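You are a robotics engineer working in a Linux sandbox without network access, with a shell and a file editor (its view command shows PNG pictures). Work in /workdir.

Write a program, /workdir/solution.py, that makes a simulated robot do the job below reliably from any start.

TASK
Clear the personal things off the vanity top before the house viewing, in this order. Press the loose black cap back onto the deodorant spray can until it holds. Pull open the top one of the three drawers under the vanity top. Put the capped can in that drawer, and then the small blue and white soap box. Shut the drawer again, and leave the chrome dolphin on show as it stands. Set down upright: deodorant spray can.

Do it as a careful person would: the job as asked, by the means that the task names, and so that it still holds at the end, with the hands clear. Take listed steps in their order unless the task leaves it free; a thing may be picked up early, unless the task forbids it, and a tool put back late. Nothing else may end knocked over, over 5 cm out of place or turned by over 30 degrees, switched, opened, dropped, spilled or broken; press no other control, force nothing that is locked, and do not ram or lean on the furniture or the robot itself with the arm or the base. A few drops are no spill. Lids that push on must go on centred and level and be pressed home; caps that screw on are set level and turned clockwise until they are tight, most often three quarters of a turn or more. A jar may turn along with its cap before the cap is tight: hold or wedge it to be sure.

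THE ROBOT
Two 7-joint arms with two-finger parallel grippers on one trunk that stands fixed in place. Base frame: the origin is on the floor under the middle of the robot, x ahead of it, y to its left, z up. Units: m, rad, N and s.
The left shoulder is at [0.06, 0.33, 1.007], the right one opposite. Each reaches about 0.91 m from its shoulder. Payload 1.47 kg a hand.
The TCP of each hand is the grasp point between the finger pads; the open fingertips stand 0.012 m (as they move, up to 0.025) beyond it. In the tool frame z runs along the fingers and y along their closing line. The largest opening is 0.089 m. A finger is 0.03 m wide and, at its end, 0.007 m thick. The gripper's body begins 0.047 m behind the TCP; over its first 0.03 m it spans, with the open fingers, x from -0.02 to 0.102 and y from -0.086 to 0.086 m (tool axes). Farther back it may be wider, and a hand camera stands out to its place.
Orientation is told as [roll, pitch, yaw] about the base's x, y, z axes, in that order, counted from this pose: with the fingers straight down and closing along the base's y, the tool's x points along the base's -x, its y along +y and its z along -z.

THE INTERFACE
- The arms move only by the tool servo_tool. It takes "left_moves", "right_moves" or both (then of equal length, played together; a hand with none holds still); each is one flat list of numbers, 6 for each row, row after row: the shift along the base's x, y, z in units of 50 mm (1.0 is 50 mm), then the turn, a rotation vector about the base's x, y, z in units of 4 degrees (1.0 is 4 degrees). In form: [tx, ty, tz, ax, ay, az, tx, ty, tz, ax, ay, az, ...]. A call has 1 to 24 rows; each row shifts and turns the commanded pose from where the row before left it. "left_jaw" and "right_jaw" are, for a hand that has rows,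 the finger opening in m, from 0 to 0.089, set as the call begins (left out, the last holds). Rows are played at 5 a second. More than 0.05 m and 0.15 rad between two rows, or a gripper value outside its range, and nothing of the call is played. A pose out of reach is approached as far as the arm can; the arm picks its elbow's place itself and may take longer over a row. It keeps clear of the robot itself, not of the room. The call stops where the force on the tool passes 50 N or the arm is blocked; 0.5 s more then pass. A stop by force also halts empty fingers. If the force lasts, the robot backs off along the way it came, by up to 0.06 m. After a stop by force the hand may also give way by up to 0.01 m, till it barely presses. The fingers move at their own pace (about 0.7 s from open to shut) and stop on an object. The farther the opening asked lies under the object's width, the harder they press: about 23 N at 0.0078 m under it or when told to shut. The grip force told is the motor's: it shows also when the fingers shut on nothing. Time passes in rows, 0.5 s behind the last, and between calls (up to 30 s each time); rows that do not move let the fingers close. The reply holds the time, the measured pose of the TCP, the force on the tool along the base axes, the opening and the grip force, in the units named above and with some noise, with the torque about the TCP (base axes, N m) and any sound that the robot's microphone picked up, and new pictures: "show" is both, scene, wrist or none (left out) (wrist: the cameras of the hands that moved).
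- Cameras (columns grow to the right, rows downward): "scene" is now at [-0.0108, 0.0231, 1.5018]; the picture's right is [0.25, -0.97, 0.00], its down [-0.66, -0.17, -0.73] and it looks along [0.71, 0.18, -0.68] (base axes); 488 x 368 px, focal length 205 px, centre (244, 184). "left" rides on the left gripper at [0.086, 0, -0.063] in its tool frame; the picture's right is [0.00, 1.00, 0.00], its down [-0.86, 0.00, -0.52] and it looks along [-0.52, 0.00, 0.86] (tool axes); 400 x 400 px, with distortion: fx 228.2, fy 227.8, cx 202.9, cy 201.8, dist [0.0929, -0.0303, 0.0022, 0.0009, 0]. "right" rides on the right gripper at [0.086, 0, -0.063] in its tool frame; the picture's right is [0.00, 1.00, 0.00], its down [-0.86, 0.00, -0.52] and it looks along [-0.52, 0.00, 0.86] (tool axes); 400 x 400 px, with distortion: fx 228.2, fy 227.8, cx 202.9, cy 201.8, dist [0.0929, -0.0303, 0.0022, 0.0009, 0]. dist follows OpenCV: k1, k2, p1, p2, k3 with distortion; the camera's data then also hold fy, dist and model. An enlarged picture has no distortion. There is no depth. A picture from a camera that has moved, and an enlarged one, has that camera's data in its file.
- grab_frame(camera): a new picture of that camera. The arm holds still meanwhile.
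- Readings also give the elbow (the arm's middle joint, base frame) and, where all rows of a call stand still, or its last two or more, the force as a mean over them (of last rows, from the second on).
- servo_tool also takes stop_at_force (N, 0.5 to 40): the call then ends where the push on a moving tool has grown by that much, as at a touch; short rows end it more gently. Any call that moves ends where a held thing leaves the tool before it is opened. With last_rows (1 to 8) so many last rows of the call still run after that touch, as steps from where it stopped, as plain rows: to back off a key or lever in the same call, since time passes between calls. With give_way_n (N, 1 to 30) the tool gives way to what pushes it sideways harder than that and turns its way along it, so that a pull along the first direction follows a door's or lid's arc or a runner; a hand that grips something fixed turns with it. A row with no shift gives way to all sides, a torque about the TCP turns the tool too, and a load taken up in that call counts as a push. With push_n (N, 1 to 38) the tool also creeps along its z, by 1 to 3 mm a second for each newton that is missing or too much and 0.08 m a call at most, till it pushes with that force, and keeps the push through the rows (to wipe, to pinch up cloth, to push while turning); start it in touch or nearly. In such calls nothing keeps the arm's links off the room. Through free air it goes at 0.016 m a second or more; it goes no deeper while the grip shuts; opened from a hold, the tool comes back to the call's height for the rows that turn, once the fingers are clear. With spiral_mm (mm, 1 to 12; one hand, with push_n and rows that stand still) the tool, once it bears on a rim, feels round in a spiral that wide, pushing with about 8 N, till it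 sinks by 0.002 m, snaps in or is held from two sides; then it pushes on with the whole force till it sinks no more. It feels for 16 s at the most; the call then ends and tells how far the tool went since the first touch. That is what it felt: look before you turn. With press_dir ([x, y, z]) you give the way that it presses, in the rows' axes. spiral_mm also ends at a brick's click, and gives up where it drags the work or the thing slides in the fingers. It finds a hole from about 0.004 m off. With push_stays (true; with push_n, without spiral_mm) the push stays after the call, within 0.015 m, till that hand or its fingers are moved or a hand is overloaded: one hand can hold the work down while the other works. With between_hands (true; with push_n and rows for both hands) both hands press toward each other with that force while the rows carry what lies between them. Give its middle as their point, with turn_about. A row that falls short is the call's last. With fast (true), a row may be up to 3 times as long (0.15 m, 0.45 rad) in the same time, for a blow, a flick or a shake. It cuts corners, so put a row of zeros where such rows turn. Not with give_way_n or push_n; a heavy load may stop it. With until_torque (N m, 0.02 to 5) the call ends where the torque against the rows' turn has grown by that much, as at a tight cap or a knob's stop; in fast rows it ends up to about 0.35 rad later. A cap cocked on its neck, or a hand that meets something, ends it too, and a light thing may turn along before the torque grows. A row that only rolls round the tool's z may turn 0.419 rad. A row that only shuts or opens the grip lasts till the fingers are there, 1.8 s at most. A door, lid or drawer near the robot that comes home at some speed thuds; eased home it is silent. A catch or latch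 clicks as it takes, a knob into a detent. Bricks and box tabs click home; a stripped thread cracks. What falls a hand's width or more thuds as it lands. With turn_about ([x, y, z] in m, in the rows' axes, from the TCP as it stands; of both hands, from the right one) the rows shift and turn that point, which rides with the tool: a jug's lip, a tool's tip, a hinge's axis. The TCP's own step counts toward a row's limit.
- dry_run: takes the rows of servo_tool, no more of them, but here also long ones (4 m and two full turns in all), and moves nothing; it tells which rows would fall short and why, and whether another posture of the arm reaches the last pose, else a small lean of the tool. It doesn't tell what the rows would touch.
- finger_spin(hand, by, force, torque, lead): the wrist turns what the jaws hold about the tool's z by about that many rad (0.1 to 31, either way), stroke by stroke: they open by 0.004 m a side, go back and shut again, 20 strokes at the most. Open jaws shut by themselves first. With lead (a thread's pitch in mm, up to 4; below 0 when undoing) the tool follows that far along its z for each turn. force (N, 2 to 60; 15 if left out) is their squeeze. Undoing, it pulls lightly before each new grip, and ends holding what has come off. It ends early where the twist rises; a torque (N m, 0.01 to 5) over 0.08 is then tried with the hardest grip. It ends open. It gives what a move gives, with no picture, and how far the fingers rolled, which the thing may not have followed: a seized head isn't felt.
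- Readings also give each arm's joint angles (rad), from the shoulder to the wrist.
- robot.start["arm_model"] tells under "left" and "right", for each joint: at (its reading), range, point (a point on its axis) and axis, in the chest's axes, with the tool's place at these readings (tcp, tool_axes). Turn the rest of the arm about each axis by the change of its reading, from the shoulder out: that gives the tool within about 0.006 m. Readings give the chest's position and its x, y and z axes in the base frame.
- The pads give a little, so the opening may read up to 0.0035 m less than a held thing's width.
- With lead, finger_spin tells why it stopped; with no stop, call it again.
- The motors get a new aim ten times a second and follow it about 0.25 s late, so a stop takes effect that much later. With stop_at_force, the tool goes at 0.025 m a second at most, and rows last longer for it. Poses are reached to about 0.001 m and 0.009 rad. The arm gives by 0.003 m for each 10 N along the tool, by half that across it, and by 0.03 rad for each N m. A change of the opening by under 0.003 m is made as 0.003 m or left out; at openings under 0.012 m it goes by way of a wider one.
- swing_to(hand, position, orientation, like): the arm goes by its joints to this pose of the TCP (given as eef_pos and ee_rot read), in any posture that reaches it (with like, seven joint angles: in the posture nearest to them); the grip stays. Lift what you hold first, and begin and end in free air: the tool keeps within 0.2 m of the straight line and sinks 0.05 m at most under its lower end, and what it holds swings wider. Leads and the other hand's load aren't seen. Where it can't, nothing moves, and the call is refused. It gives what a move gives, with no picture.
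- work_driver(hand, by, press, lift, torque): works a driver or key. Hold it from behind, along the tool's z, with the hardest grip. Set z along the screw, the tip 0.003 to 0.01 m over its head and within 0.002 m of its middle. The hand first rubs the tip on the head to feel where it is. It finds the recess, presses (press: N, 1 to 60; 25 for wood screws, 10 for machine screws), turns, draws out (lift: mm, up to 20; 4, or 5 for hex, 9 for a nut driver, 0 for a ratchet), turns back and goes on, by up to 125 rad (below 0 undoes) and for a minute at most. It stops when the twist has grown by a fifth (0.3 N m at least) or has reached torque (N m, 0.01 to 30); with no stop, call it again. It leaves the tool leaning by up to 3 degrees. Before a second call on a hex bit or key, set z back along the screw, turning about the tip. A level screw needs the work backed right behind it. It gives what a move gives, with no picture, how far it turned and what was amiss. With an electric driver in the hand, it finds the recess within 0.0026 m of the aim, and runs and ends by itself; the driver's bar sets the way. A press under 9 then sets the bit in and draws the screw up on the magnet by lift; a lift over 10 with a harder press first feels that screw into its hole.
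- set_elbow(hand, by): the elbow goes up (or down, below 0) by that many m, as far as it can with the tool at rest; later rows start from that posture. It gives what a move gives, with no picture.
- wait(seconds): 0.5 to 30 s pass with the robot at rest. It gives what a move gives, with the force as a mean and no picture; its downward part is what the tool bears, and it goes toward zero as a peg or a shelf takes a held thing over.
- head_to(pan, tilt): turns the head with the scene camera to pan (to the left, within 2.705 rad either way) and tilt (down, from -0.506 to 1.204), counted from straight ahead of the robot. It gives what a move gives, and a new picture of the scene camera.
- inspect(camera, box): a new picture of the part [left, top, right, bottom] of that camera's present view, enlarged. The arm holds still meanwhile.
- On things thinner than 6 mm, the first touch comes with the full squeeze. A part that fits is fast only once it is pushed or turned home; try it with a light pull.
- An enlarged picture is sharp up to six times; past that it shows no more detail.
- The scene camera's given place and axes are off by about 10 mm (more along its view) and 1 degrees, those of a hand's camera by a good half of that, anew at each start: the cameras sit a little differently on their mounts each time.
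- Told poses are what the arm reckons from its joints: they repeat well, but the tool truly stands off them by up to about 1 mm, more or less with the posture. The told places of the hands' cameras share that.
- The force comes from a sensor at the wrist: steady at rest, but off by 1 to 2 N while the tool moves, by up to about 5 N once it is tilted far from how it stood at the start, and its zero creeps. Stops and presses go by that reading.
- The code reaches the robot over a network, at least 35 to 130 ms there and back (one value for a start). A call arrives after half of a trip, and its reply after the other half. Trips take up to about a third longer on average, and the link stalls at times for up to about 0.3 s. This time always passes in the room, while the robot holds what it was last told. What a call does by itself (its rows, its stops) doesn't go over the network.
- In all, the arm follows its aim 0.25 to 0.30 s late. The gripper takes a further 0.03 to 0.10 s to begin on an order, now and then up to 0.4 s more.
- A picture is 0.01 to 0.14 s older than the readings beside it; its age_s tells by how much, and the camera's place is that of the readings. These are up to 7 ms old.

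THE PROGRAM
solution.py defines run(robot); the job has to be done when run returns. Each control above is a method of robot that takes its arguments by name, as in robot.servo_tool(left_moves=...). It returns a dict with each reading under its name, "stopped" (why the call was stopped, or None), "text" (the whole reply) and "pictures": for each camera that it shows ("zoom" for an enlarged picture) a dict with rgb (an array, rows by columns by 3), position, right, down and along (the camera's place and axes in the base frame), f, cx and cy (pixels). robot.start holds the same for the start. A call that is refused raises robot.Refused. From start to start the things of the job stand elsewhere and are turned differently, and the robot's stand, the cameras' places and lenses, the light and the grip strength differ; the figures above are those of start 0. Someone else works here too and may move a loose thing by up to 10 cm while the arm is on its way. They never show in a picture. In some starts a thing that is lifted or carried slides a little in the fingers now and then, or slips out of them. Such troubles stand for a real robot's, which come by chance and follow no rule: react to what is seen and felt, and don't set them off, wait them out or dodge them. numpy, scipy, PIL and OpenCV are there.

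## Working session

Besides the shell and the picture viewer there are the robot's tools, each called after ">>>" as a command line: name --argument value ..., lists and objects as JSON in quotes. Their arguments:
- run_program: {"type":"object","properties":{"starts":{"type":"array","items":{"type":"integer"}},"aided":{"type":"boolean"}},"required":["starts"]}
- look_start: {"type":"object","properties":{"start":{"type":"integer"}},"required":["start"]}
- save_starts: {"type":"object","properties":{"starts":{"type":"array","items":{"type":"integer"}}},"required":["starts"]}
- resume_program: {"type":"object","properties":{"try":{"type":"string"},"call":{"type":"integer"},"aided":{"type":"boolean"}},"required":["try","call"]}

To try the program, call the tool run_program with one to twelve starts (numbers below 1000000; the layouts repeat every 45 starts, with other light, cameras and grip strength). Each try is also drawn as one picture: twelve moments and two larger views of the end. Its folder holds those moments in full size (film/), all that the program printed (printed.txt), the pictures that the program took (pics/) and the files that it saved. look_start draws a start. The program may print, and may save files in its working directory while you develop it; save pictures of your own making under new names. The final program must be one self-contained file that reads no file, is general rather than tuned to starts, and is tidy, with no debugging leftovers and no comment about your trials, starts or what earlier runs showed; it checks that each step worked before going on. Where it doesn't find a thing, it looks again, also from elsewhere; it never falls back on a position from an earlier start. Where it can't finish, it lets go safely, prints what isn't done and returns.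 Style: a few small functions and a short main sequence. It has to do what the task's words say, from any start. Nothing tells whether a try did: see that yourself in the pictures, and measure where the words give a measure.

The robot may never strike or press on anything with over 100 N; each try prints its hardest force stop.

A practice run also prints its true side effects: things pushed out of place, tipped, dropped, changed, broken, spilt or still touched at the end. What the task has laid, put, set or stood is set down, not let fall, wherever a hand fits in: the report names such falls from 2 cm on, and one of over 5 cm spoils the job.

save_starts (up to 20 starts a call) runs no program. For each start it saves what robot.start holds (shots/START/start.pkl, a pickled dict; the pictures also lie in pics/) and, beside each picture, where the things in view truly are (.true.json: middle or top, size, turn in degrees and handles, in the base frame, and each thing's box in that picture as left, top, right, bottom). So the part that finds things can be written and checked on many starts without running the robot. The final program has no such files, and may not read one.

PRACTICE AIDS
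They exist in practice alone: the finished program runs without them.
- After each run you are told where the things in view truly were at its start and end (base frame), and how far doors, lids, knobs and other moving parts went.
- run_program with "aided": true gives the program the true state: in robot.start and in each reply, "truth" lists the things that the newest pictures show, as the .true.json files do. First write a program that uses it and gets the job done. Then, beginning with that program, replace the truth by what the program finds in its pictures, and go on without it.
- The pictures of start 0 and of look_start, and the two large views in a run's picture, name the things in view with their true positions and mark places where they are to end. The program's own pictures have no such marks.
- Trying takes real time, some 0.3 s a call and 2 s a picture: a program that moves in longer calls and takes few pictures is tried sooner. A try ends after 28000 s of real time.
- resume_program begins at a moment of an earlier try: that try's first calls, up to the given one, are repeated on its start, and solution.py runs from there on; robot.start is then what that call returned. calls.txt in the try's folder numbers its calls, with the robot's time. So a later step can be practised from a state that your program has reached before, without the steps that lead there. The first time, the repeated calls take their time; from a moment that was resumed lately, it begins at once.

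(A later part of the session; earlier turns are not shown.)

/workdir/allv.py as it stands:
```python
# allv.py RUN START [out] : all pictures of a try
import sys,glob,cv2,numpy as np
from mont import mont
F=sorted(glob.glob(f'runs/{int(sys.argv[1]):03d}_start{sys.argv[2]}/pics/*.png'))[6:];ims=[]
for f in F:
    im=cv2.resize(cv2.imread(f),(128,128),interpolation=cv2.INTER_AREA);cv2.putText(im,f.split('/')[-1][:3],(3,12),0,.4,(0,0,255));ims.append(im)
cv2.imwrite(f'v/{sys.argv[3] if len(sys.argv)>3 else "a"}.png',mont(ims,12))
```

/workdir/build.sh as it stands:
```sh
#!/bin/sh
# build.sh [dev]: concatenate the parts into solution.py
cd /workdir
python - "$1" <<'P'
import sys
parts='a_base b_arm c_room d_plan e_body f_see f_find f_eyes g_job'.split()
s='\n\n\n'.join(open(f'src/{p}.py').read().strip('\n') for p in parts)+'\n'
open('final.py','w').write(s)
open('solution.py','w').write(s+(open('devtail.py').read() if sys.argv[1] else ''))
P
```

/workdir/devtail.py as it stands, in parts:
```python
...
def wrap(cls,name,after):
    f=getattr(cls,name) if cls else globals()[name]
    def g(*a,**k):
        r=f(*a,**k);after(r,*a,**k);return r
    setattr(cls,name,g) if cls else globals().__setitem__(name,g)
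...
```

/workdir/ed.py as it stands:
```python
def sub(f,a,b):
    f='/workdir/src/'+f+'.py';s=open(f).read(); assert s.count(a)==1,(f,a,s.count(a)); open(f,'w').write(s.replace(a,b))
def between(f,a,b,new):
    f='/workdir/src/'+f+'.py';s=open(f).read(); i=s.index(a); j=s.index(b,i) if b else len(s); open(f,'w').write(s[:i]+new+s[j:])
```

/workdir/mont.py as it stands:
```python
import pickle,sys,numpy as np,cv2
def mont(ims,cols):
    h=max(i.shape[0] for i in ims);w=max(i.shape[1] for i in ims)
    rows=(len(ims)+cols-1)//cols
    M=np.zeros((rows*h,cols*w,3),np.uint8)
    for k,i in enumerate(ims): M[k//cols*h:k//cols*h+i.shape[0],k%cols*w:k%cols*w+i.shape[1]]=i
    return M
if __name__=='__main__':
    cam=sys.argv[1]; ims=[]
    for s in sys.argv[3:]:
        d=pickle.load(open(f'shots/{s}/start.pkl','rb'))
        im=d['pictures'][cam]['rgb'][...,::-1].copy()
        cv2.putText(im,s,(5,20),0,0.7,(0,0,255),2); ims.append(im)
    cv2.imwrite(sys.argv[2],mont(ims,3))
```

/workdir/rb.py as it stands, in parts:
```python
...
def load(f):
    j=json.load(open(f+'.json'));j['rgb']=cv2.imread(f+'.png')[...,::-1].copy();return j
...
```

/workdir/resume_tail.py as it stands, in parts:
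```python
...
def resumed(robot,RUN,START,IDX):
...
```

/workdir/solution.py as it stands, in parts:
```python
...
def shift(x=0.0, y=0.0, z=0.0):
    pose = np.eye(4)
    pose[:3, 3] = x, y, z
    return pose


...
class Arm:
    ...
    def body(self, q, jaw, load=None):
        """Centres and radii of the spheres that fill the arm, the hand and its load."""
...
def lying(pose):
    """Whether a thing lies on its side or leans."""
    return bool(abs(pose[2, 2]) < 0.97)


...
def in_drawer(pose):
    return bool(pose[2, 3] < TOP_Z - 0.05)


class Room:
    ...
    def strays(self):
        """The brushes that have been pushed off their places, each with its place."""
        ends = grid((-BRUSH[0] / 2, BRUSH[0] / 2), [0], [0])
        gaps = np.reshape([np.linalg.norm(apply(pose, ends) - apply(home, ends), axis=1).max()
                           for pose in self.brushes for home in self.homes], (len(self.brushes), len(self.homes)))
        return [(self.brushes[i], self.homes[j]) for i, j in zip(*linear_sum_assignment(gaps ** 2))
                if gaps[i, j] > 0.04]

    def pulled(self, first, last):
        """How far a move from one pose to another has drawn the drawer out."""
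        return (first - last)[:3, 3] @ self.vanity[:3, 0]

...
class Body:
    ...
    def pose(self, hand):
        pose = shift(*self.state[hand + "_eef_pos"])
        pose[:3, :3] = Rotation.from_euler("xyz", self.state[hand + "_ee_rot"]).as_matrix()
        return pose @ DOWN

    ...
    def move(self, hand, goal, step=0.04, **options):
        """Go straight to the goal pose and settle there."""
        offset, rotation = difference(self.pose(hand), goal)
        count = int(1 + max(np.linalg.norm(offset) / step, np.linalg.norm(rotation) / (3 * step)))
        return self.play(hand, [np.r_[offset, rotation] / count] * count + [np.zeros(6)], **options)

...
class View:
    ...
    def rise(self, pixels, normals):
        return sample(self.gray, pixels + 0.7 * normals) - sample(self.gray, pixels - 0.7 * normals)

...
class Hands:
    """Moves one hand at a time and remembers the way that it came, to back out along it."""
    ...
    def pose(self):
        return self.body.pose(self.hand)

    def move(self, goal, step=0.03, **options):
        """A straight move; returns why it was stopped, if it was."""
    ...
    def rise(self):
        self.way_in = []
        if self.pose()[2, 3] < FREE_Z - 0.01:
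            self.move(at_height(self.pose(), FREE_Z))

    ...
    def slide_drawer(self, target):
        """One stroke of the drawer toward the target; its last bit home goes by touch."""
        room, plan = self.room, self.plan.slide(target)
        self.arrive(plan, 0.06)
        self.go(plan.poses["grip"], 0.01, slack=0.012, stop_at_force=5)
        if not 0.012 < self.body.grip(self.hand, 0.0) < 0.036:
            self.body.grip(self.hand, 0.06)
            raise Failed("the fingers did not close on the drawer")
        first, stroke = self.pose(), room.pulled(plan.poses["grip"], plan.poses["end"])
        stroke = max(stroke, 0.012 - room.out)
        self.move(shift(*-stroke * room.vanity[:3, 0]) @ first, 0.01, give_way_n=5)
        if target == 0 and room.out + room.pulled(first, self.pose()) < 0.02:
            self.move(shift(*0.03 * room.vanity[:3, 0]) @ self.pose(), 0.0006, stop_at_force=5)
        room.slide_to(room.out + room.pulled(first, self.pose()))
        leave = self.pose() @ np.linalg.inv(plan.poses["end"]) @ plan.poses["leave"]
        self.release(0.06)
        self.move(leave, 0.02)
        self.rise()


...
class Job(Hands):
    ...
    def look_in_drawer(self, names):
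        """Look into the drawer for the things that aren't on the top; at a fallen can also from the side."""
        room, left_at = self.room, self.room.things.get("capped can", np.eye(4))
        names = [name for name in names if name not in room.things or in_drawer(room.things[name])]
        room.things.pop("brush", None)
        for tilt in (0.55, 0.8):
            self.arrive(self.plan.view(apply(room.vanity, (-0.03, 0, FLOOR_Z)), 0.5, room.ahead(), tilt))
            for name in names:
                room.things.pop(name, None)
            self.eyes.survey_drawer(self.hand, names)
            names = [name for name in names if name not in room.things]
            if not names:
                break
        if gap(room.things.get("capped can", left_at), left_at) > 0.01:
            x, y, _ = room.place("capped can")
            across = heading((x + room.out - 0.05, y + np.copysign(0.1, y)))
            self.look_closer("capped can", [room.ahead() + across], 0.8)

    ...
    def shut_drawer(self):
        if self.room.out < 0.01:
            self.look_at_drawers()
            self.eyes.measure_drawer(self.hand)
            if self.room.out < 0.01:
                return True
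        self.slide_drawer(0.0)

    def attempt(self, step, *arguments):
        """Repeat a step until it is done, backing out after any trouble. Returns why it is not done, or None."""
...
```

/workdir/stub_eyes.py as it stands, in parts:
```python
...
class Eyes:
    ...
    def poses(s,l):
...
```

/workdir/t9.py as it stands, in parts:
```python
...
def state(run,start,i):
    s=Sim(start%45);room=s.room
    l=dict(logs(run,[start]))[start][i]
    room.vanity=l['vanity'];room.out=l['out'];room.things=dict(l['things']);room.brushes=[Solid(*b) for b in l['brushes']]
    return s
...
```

View /workdir/v/a.png

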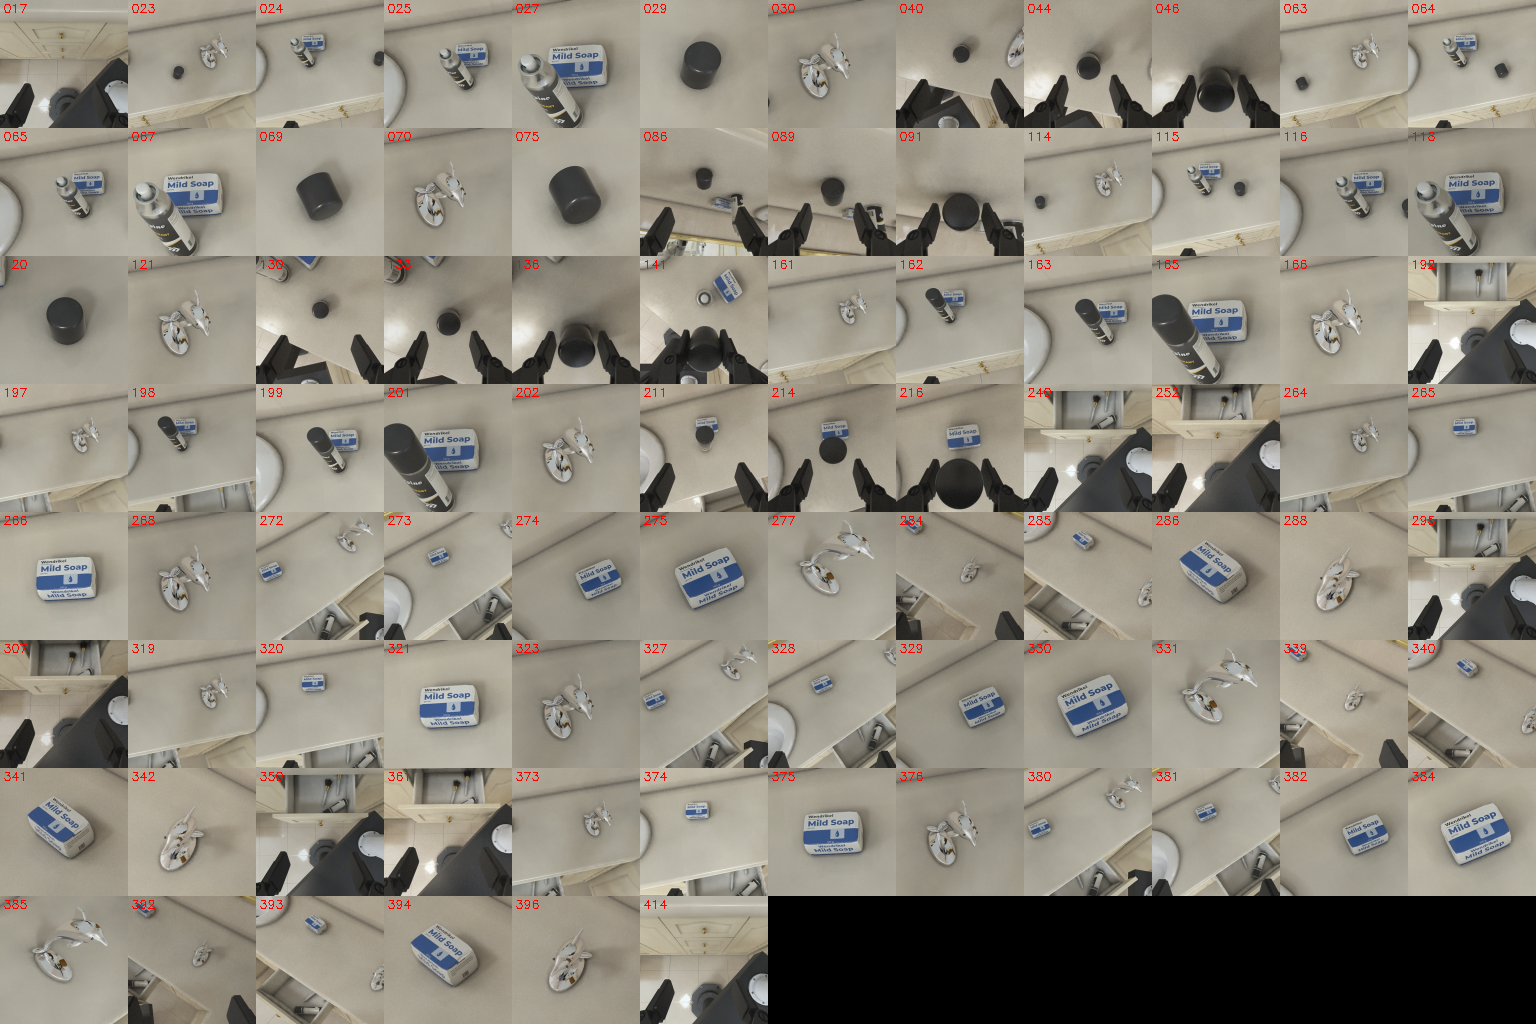

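View /workdir/v/b.png

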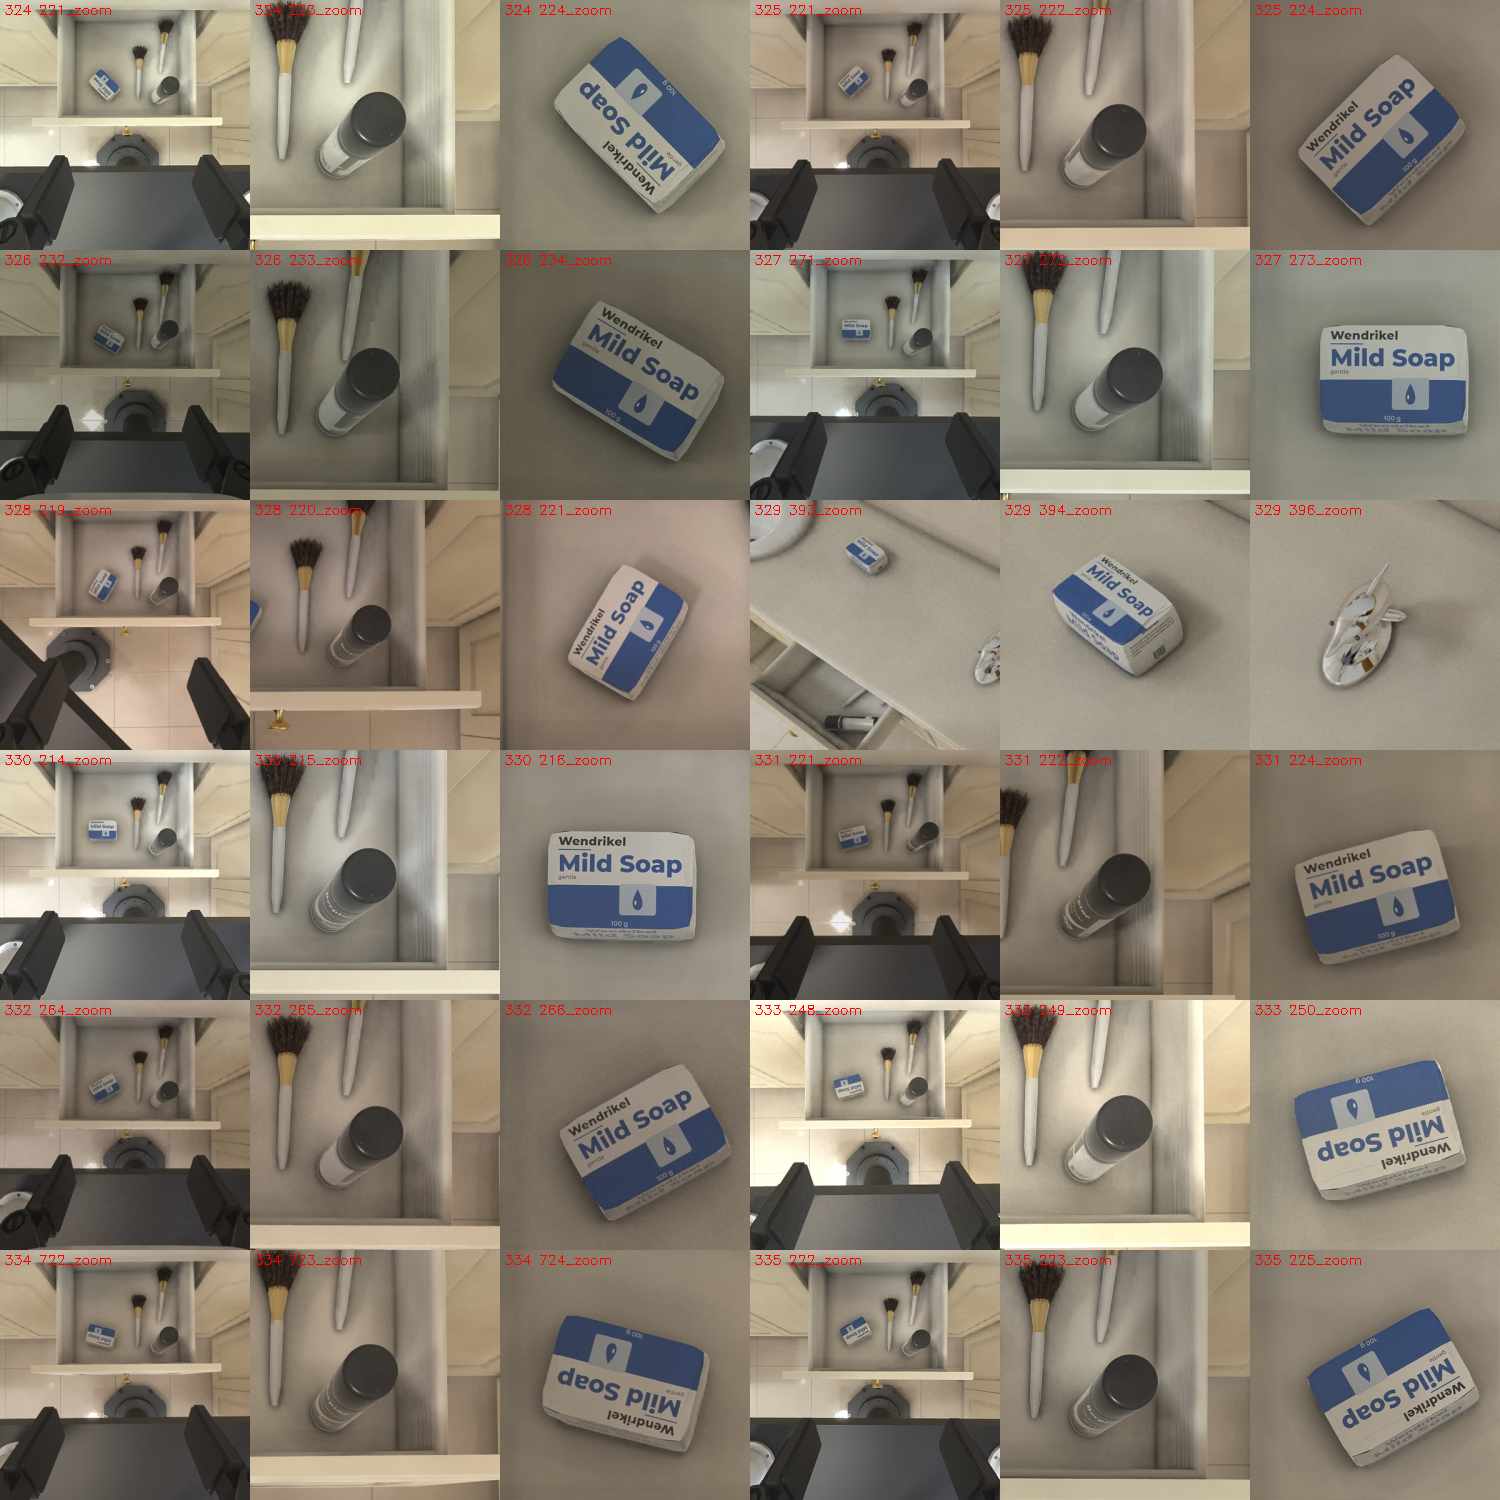

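```bash
cd /workdir && python allv.py 45 334 a; python - <<'E'
import cv2,numpy as np,json
from mont import mont
d='/workdir/runs/045_start329/pics/'
ims=[cv2.imread(d+f'{n}_zoom.png') for n in (192,240,252,273)]
cv2.imwrite('/workdir/v/b.png',mont(ims,4))
for n in (192,240,252): print(json.load(open(d+f'{n}_zoom.json')))
E
sed -n 178,215p runs/045_start329/calls.txt | tr '\n' ';'; tail -14 runs/045_start324/calls.txt| tr '\n' ';'
```

```text
{'position': [0.2765, -0.1898, 1.121], 'right': [-0.7074, -0.7069, 0.0012], 'down': [-0.7068, 0.7073, -0.0103], 'along': [0.0065, -0.0082, -1.0], 'f': 239.1, 'cx': 203.0, 'cy': 202.6, 'age_s': 0.114}
{'position': [0.2777, -0.1909, 1.1213], 'right': [-0.7055, -0.7087, -0.0022], 'down': [-0.7087, 0.7055, -0.0079], 'along': [0.0072, -0.0041, -1.0], 'f': 239.1, 'cx': 203.0, 'cy': 202.6, 'age_s': 0.107}
{'position': [0.2219, -0.1369, 1.0826], 'right': [-0.7053, -0.7089, -0.0017], 'down': [-0.6996, 0.6964, -0.1597], 'along': [0.1144, -0.1115, -0.9871], 'f': 239.1, 'cx': 203.0, 'cy': 202.6, 'age_s': 0.124}
178 454.6 s servo_tool;179 454.8 s inspect;180 458.2 s servo_tool;181 458.3 s inspect;182 460.1 s servo_tool;183 461.4 s servo_tool;184 463.5 s servo_tool;185 467.3 s servo_tool;186 468.4 s servo_tool;187 471.2 s servo_tool;188 474.1 s servo_tool;189 475.2 s servo_tool;190 477.5 s servo_tool;191 478.6 s servo_tool;192 480.1 s servo_tool;193 481.2 s servo_tool;194 483.5 s servo_tool;195 486.1 s servo_tool;196 488.4 s swing_to;197 491.2 s swing_to;198 494.1 s swing_to;199 496.3 s swing_to;200 498.4 s swing_to;201 500.5 s servo_tool;202 502.1 s servo_tool;203 502.3 s inspect;204 519.1 s servo_tool;205 521.2 s swing_to;206 524.0 s swing_to;207 526.1 s swing_to;208 528.8 s swing_to;209 530.6 s swing_to;210 533.2 s swing_to;211 535.0 s swing_to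;212 536.7 s servo_tool;213 538.6 s servo_tool;214 538.7 s inspect;215 556.3 s servo_tool;218 552.7 s servo_tool;219 556.3 s servo_tool;220 558.5 s swing_to;221 560.4 s swing_to;222 562.2 s swing_to;223 564.7 s swing_to;224 567.4 s swing_to;225 569.2 s swing_to;226 571.7 s swing_to;227 573.5 s swing_to;228 575.1 s servo_tool;229 577.0 s servo_tool;230 577.1 s inspect;231 579.1 s servo_tool;
```

View /workdir/v/a.png

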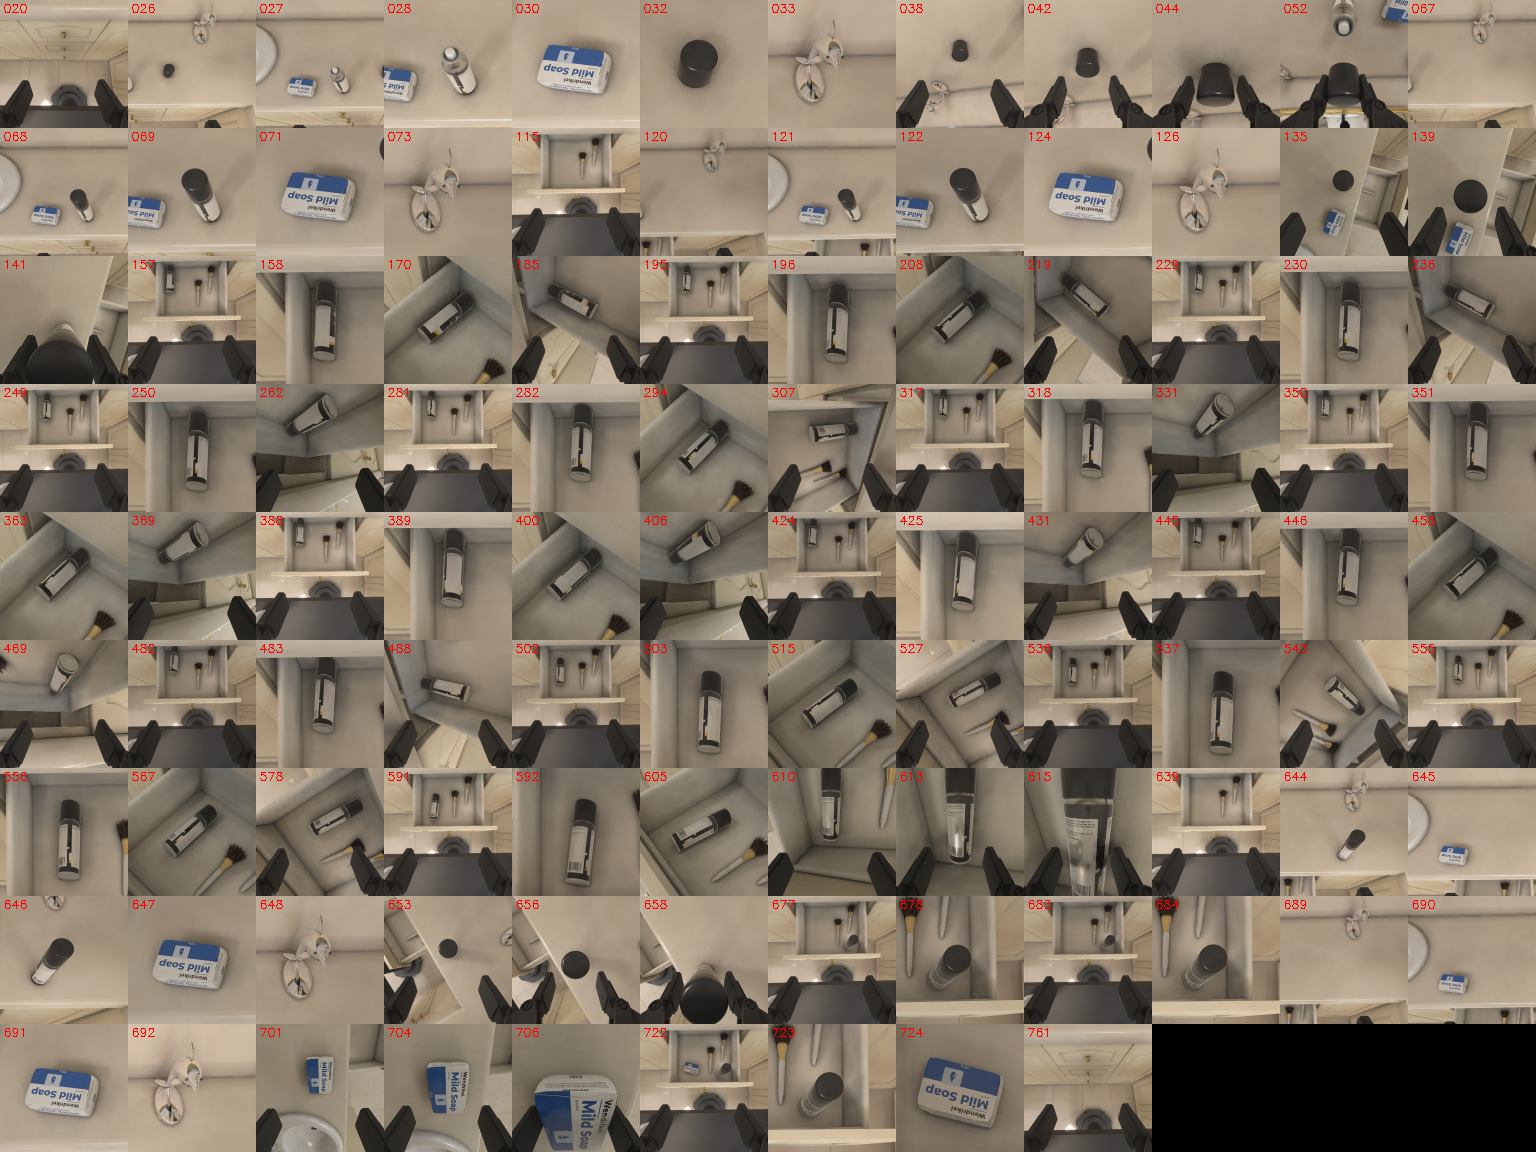

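View /workdir/v/b.png

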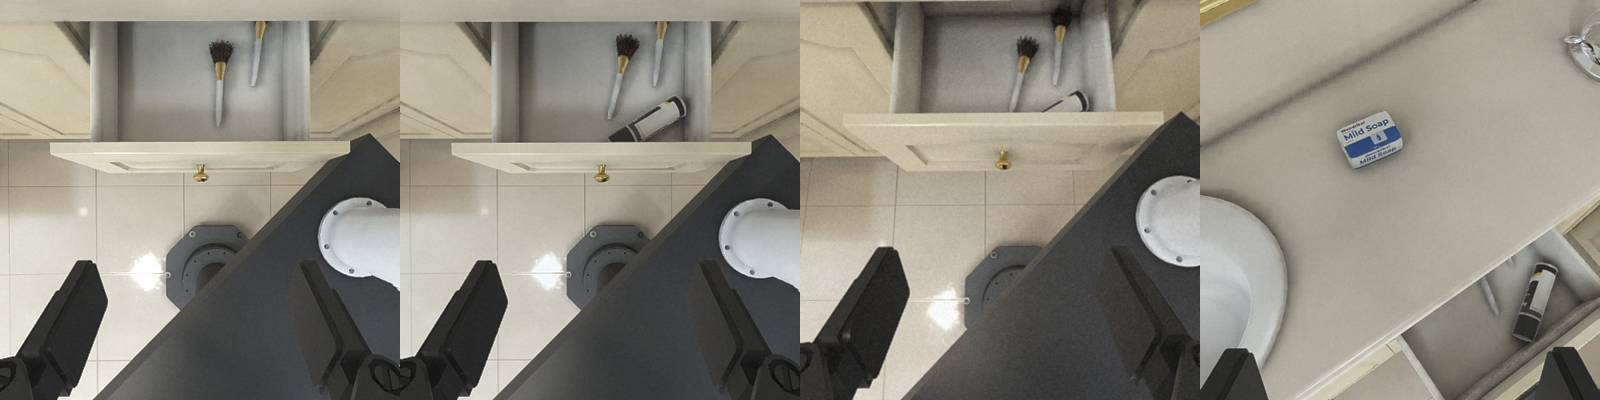

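```bash
cd /workdir && for f in runs/03[5679]_start*/notes.txt runs/043_start5/notes.txt; do echo -n "$(grep ' out ' $f | tail -2 | awk '{printf "%s ", $3}')| "; done; echo; for s in $(seq 312 323); do tail -22 runs/044_start$s/calls.txt | awk '{if(p)printf "%s%.1f ", substr($4,1,2), $2-p; p=$2}'; echo; done | tail -5; tail -16 runs/045_start333/calls.txt | awk '{if(p)printf "%s%.1f ", substr($4,1,2), $2-p; p=$2}'; cat resume_tail.py
```

```text
0.0006 -0.001 | 0.0005 -0.006 | 0.0004 -0.002 | 0.0008 -0.002 | 0.0018 0.0 | 0.0004 0.0 | 0.0004 -0.002 | 0.0004 -0.002 | 0.0001 -0.002 | 0.0004 -0.001 | 0.0008 0.0 | 0.0001 -0.001 | 0.0002 -0.003 | 0.0023 0.001 | 0.0024 -0.002 | 0.0026 -0.003 | 0.001 -0.003 | -0.0012 -0.001 | 0.0012 0.001 | 0.0015 0.0 | 0.0014 -0.002 | 0.0003 0.0 | 0.0007 0.0 | 0.0005 -0.002 | right the | 0.0018 -0.003 | 0.0014 0.0 | 0.0003 -0.002 | -0.0005 -0.002 | -0.0002 -0.002 | 0.0005 0.0 | 0.0007 -0.003 | -0.0001 -0.003 | -0.0004 -0.002 | 0.0006 0.0 | -0.0002 -0.002 | 0.0001 -0.002 | 0.0007 0.0 | 0.0021 0.0 | 0.0011 -0.004 | 0.001 -0.001 | -0.0006 -0.003 | 0.0007 -0.001 | 0.0008 0.001 | 0.0016 -0.003 | 0.001 -0.009 | 0.0013 -0.002 | 0.0011 -0.001 | 0.0017 0.0 | 
sw2.3 sw2.5 sw2.7 sw1.9 sw1.8 sw1.8 se1.7 se4.4 se1.0 se3.0 se1.8 se3.0 se5.0 se1.5 se1.4 se3.6 sw5.0 se1.4 se1.8 in0.1 se2.0 
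se1.7 se4.4 se3.0 se1.6 se3.1 se5.5 se1.6 se1.4 se3.8 sw2.8 sw1.8 sw2.6 sw1.8 sw2.6 sw1.7 sw2.6 sw1.8 se2.4 se1.9 in0.1 se2.0 
sw3.3 sw2.9 sw1.8 sw1.9 sw1.8 sw2.6 sw1.9 se2.4 se3.6 se3.0 se1.6 se3.0 se4.9 se1.7 se1.4 se3.6 sw5.0 se1.4 se1.8 in0.1 se2.0 
sw2.6 sw2.1 sw1.8 sw1.9 sw2.6 sw1.8 sw1.8 se2.2 se3.6 se2.8 se1.7 se3.0 se5.0 se1.4 se1.4 se3.6 sw5.0 se1.4 se1.8 in0.1 se1.9 
in0.1 in3.0 in4.5 se3.7 sw4.3 se1.7 se3.7 se3.0 se1.7 se5.5 se1.3 se5.4 se2.0 se1.6 se1.5 se3.7 sw4.9 se1.7 se1.9 in0.1 se2.0 
sw2.1 se1.6 se3.6 se2.9 se1.7 se3.0 se3.0 se1.6 se1.6 se3.6 sw5.0 se1.6 se1.8 in0.0 se2.0 
# ======== resume harness ========
def resumed(robot,RUN,START,IDX):
    now=robot.start;robot.start=pickle.load(open(f'/workdir/shots/{START}/start.pkl','rb'))
    J=Job(robot);J.body.state.update(now);room=J.room
    L=pickle.load(open(f'/workdir/runs/{RUN:03d}_start{START}/log.pkl','rb'));l=L[IDX]
    room.vanity=l['vanity'];room.out=l['out'];room.things=dict(l['things']);room.clutter=[Solid(*b) for b in l['brushes']]
    for h in HANDS:
        M=[x['mount'] for x in L[:IDX+1] if x['cam']==h][-1];r=Rotation.from_matrix(M[:3,:3]).as_rotvec()
        J.eyes.mounts[h].append((np.r_[(M@np.linalg.inv(moved(np.r_[0,0,0,r])))[:3,3],r],np.full(6,1e6)))
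    J.hand=min(HANDS,key=lambda h:-J.body.joints(h)[0]);J.pressed_home=True
    return J
def can_truth(J,T=None):
    T=T or LOG[-1]['truth'];d={t['name']:t for t in T[::-1]};D=np.linalg.inv(J.room.drawer());o=''
    if 'deodorant can' in d:
        c=apply(D,d['deodorant can']['centre']);o=f"can {c.round(3)} tilt {d['deodorant can']['tilt']}"
        if 'lid' in d: o+=f" head {np.degrees(heading(apply(D,d['lid']['centre'])-c)):.0f}"
    return o+' brushes '+' '.join(f"{apply(D,t['centre'])[:2].round(3)}/{t['yaw']:.0f}" for t in T if t['name']=='makeup brush')
```

```bash
cd /workdir && cat > p.py <<'E'
from ed import *
sub('g_job','''        if target == 0 and room.out + room.pulled(first, self.pose()) < 0.02:
            self.move(shift(*0.03 * room.vanity[:3, 0]) @ self.pose(), 0.0006, stop_at_force=5)
''','''        for force in (5, 8) if target == 0 else ():
            if 0.002 < room.out + room.pulled(first, self.pose()) < 0.02:
                self.move(shift(*0.03 * room.vanity[:3, 0]) @ self.pose(), 0.0006, stop_at_force=force)
''')
sub('g_job','''            if self.room.out < 0.01:
                return True''','''            if self.room.out < 0.004:
                return True''')
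sub('g_job','for tilt in (0.55, 0.8):','for tilt in (0.55, 0.3, 0.8):')
E
python p.py; cat > x8.py <<'E'
_sd=Hands.slide_drawer
def _sd2(s,target):
    _m=s.body.move
    def m(hand,goal,step=.04,**o):
        f0=np.array(s.body.state[hand+'_force']);p0=s.pose();r=_m(hand,goal,step,**o);R=s.room.vanity[:3,:3]
        if target==0 and('give_way_n' in o or step<.001): print('  push',o,'moved',((s.pose()-p0)[:3,3]@R*1e3).round(1),'force',(f0@R).round(1),'>',(np.array(s.body.state[hand+'_force'])@R).round(1),(r or '')[:90])
        return r
    s.body.move=m
    try: _sd(s,target)
    finally: del s.body.move
    print('  out',round(s.room.out,4))
Hands.slide_drawer=_sd2
E
./build.sh dev; cat x8.py >> solution.py
```

```text
(no output)
```

>>> run_program --starts '[329,333]' --aided true

```text
start 329: the program ran to its end; ended at 725 s after 295 calls; force stops 0; side effects: none; picture: runs/046_start329/film.png
truly, at the start (base frame, m): deodorant can middle [0.655, -0.451, 0.927], turned -174.0 degrees; vanity top drawer middle [0.568, -0.483, 0.638], slid to 0.0 (shut 0.0, open 0.293); soap box middle [0.692, -0.532, 0.867], turned -143.0 degrees; lid middle [0.41, -0.622, 0.871], turned 135.0 degrees; chrome dolphin middle [0.321, -0.774, 0.918], turned 135.0 degrees
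truly, at the end (base frame, m): deodorant can middle [0.478, -0.613, 0.673], turned 134.0 degrees; vanity top drawer middle [0.568, -0.483, 0.638], slid to -0.0 (shut 0.0, open 0.293)
truly, parts that move: vanity top drawer slides from 0 (shut) to 293 (open) mm: 0 at the start, 0 to 201.6 on the way, -0 at the end; side basin cold tap turns from 0 (shut) to 90 (open) degrees: 0 at the start, 0 to 0 on the way, 0 at the end; vanity middle drawer slides from 0 (shut) to 293 (open) mm: 0 at the start, 0 to 0 on the way, 0 at the end
  out 0.2017
 STOP 413.5 stopped in row 2 (right hand): the held thing left the tool; the commanded pose is now the measured one
 trouble 413.5 #39 the soap box slipped out of the fingers
 trouble 545.7 #50 the soap box is no longer where it was
 STOP 648.4 stopped in row 10 (right hand): the held thing left the tool; the commanded pose is now the measured one
 trouble 648.4 #59 the soap box slipped out of the fingers
  push {'give_way_n': 5} moved [1.905e+02 1.000e-01 1.000e-01] force [-1.1 -3.4 -0.6] > [-2.3 -1.2 -0.4] 
  push {'stop_at_force': 5} moved [10.5  0.3  0. ] force [-2.3 -1.2 -0.4] > [-1.3 -1.6 -1. ] stopped in row 24 (left hand): the force on the tool changed by as much as was asked; the 
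  out 0.0007
 t 724.7 pics 64 real 801

start 333: the program ran to its end; ended at 587 s after 244 calls; force stops 0; side effects: none; picture: runs/046_start333/film.png
truly, at the start (base frame, m): deodorant can middle [0.806, -0.139, 0.927], turned 13.0 degrees; vanity top drawer middle [0.743, 0.01, 0.638], slid to 0.0 (shut 0.0, open 0.293); soap box middle [0.775, 0.174, 0.867], turned 21.0 degrees
truly, at the end (base frame, m): vanity top drawer middle [0.743, 0.01, 0.638], slid to -0.0 (shut 0.0, open 0.293); soap box middle [0.742, 0.095, 0.613], turned 105.0 degrees
truly, parts that move: vanity top drawer slides from 0 (shut) to 293 (open) mm: 0 at the start, 0 to 275 on the way, -0 at the end; side basin cold tap turns from 0 (shut) to 90 (open) degrees: 0 at the start, 0 to 0 on the way, 0 at the end; vanity middle drawer slides from 0 (shut) to 293 (open) mm: 0 at the start, 0 to 0 on the way, 0 at the end; side basin right door turns from 0 (shut) to 100 (open) degrees: 0 at the start, 0 to 0 on the way, 0 at the end
  out 0.2343
  out 0.2744
 STOP 291.9 stopped in row 5 (right hand): the held thing left the tool; the commanded pose is now the measured one
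 trouble 291.9 #27 the capped can slipped out of the fingers
 STOP 466.6 stopped in row 11 (left hand): the held thing left the tool; the commanded pose is now the measured one
 trouble 466.6 #44 the soap box slipped out of the fingers
  push {'give_way_n': 5} moved [155.6  -0.4  -0.3] force [0.4 2.1 0.7] > [-2.4  1.3  1.1] 
  out 0.1188
  push {'give_way_n': 5} moved [ 1.058e+02 -1.000e-01  0.000e+00] force [-3.1 -2.5 -0.2] > [-2.9  1.1 -0.1] 
  push {'stop_at_force': 5} moved [13.   0.   0.2] force [-2.9  1.1 -0.1] > [-0.8  1.5  0. ] stopped in row 24 (right hand): the force on the tool changed by as much as was asked; the
  out -0.0
 t 587.3 pics 49 real 627
```

>>> save_starts --starts '[329,333]'

```text
shots/329: start.pkl, pics/000_scene.true.json, pics/000_right.true.json, pics/000_left.true.json
shots/333: start.pkl, pics/000_scene.true.json, pics/000_right.true.json, pics/000_left.true.json
```

```bash
cd /workdir; grep -n "survey_drawer\|examine capped\|out \|carry" runs/046_start329/notes.txt | head -12; python - <<'E'
import pickle
for s in (329,333):
    L=pickle.load(open(f'/workdir/runs/046_start{s}/log.pkl','rb'))
    print([(i,l['name']) for i,l in enumerate(L) if 'drawer' in l['name']])
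E
cat > x9.py <<'E'
for _n in('bring','bear_on'): wrap(Hands,_n,lambda r,s,name,plan,*a,_n=_n:print('  ',_n,name,'' if _n=='bear_on' else ('in' if in_drawer(plan.poses['goal']) else 'top')+' lying'*lying(plan.poses['goal'])))
def _run(robot):
    L=pickle.load(open('/workdir/runs/046_start329/log.pkl','rb'));I=[i for i,l in enumerate(L) if l['name'].startswith('survey_drawer')][0]
    J=resumed(robot,46,329,I);J.room.things.pop('capped can',None);J.hand='right';J.rise()
    print(J.attempt(J.stow,'capped can'),J.attempt(J.stow,'capped can','soap box'),J.attempt(J.shut_drawer),J.room.strays())
E
./build.sh dev; cat resume_tail.py x8.py x9.py >> solution.py
```

```text
5:32 carry cap ('right', 0.9, [0.25, 0.25])
14:133 #16 examine capped can -> capped can [0.2   0.083 0.85 ] 1.0 0.8 err [ 1. -0.] tilt 0
18:190 out 0.2017
19:222 #22 examine capped can -> capped can [0.2   0.083 0.85 ] 1.0 0.8 err [ 1. -0.] tilt 0
22:222 carry capped can ('right', 4.3, [0.7, 0.7])
28:321 #29 examine capped can -> capped can [-0.011 -0.155  0.596] 1.0 0.81 err [1. 1.] tilt 0
29:336 #30 examine capped can -> capped can [-0.011 -0.155  0.596] 1.0 0.77 err [1. 0.] tilt 0
30:347 #32 examine capped can -> capped can [-0.011 -0.155  0.596] 1.0 0.81 err [1. 1.] tilt 0
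33:359 carry soap box ('right', 9.3, [0.5, 0.5])
34:359 carry soap box ('right', 1.6, [0.25, 0.25])
39:414 FAILED the soap box slipped out of the fingers
40:434 #41 examine capped can -> capped can [-0.012 -0.155  0.596] 1.0 0.81 err [1. 1.] tilt 0
[(0, 'find_drawers'), (1, 'find_drawers'), (19, 'survey_drawer'), (28, 'survey_drawer'), (31, 'survey_drawer'), (40, 'survey_drawer'), (43, 'survey_drawer'), (44, 'survey_drawer'), (51, 'survey_drawer'), (60, 'survey_drawer'), (63, 'measure_drawer')]
[(0, 'find_drawers'), (1, 'find_drawers'), (19, 'survey_drawer'), (28, 'survey_drawer'), (34, 'survey_drawer'), (36, 'survey_drawer'), (45, 'survey_drawer'), (48, 'measure_drawer')]
```

>>> resume_program --try "runs/045_start329" --call 195 --aided true

```text
start 329: the program ran to its end; ended at 6883 s after 2362 calls; force stops 0; side effects: deodorant tipped; makeup brush was pushed out of place; picture: runs/048_start329/film.png
truly, at the start (base frame, m): deodorant can middle [0.655, -0.451, 0.927], turned -174.0 degrees; vanity top drawer middle [0.568, -0.483, 0.638], slid to 0.0 (shut 0.0, open 0.293); soap box middle [0.692, -0.532, 0.867], turned -143.0 degrees; lid middle [0.41, -0.622, 0.871], turned 135.0 degrees; chrome dolphin middle [0.321, -0.774, 0.918], turned 135.0 degrees
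truly, at the end (base frame, m): deodorant can middle [0.608, -0.409, 0.62], turned -36.0 degrees; vanity top drawer middle [0.568, -0.483, 0.638], slid to -0.0 (shut 0.0, open 0.293); soap box middle [0.692, -0.532, 0.867], turned -143.0 degrees
truly, parts that move: vanity top drawer slides from 0 (shut) to 293 (open) mm: 0 at the start, 0 to 205.2 on the way, -0 at the end; side basin cold tap turns from 0 (shut) to 90 (open) degrees: 0 at the start, 0 to 0 on the way, 0 at the end; vanity middle drawer slides from 0 (shut) to 293 (open) mm: 0 at the start, 0 to 0 on the way, 0 at the end; window basin hot tap turns from 0 (shut) to 90 (open) degrees: 0 at the start, 0 to 0 on the way, 0 at the end; side basin right door turns from 0 (shut) to 100 (open) degrees: 0 at the start, 0 to 0 on the way, 0 at the end
n capped can 
   bear_on capped can 
   bear_on capped can 
   bear_on capped can 
   bear_on capped can 
   bear_on capped can 
   bear_on capped can 
   bear_on capped can 
   bear_on capped can 
   bear_on capped can 
   bear_on capped can 
   bear_on capped can 
   bear_on capped can 
   bear_on capped can 
   bear_on capped can 
   bear_on capped can 
   bear_on capped can 
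   bear_on capped can 
   bear_on capped can 
   bear_on capped can 
   bear_on capped can 
   bear_on capped can 
   bear_on capped can 
   bear_on capped can 
   bear_on capped can 
   bear_on capped can 
   bear_on capped can 
   bear_on capped can 
 trouble 4363.8 #194 the fingers did not meet the capped can
 STOP 4364.7 stopped in row 2 (left hand): the arm was blocked; the commanded pose is now the measured one
   bear_on capped can 
   bear_on capped can 
   bear_on capped can 
   bear_on capped can 
   bear_on capped can 
   bear_on capped can 
   bear_on capped can 
   bear_on capped can 
   bear_on capped can 
   bear_on capped can 
   bear_on capped can 
   bear_on capped can 
   bear_on capped can 
   bear_on capped can 
   bear_on capped can 
   bear_on capped can 
   bear_on capped can 
   bear_on capped can 
   bear_on capped can 
   bear_on capped can 
   bear_on capped can 
   bear_on capped can 
   bear_on capped can 
   bear_on capped can 
   bear_on capped can 
   bear_on capped can 
   bear_on capped can 
   bear_on capped can 
   bear_on capped can 
   bear_on capped can 
 trouble 6586.4 #308 a move fell short
   bear_on capped can 
   bear_on capped can 
   bear_on capped can 
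 trouble 6836.1 #321 a move fell short
  push {'give_way_n': 5} moved [189.6   0.2   0.2] force [-1.1 -3.5 -0.4] > [-1.1 -2.5 -0.7] 
  push {'stop_at_force': 5} moved [11.2  0.2 -0.1] force [-1.1 -2.5 -0.7] > [-0.1 -2.7 -0.5] stopped in row 24 (left hand): the force on the tool changed by as much as was asked; the 
  out 0.0008
no headway was made no headway was made None [(array([[ 0.85434934,  0.51969914,  0.        ,  0.24929161],
       [-0.51969914,  0.85434934,  0.        , -0.03429418],
       [ 0.        ,  0.        ,  1.        ,  0.596     ],
       [ 0.        ,  0.        ,  0.        ,  1.        ]]), array([[ 0.96833097,  0.24967005,  0.        ,  0.22141936],
       [-0.24967005,  0.96833097,  0.        , -0.03782585],
       [ 0.        ,  0.        ,  1.        ,  0.596     ],
       [ 0.        ,  0.        ,  0.        ,  1.        ]]))]
 t 6883.2 pics 323 real 7376
```

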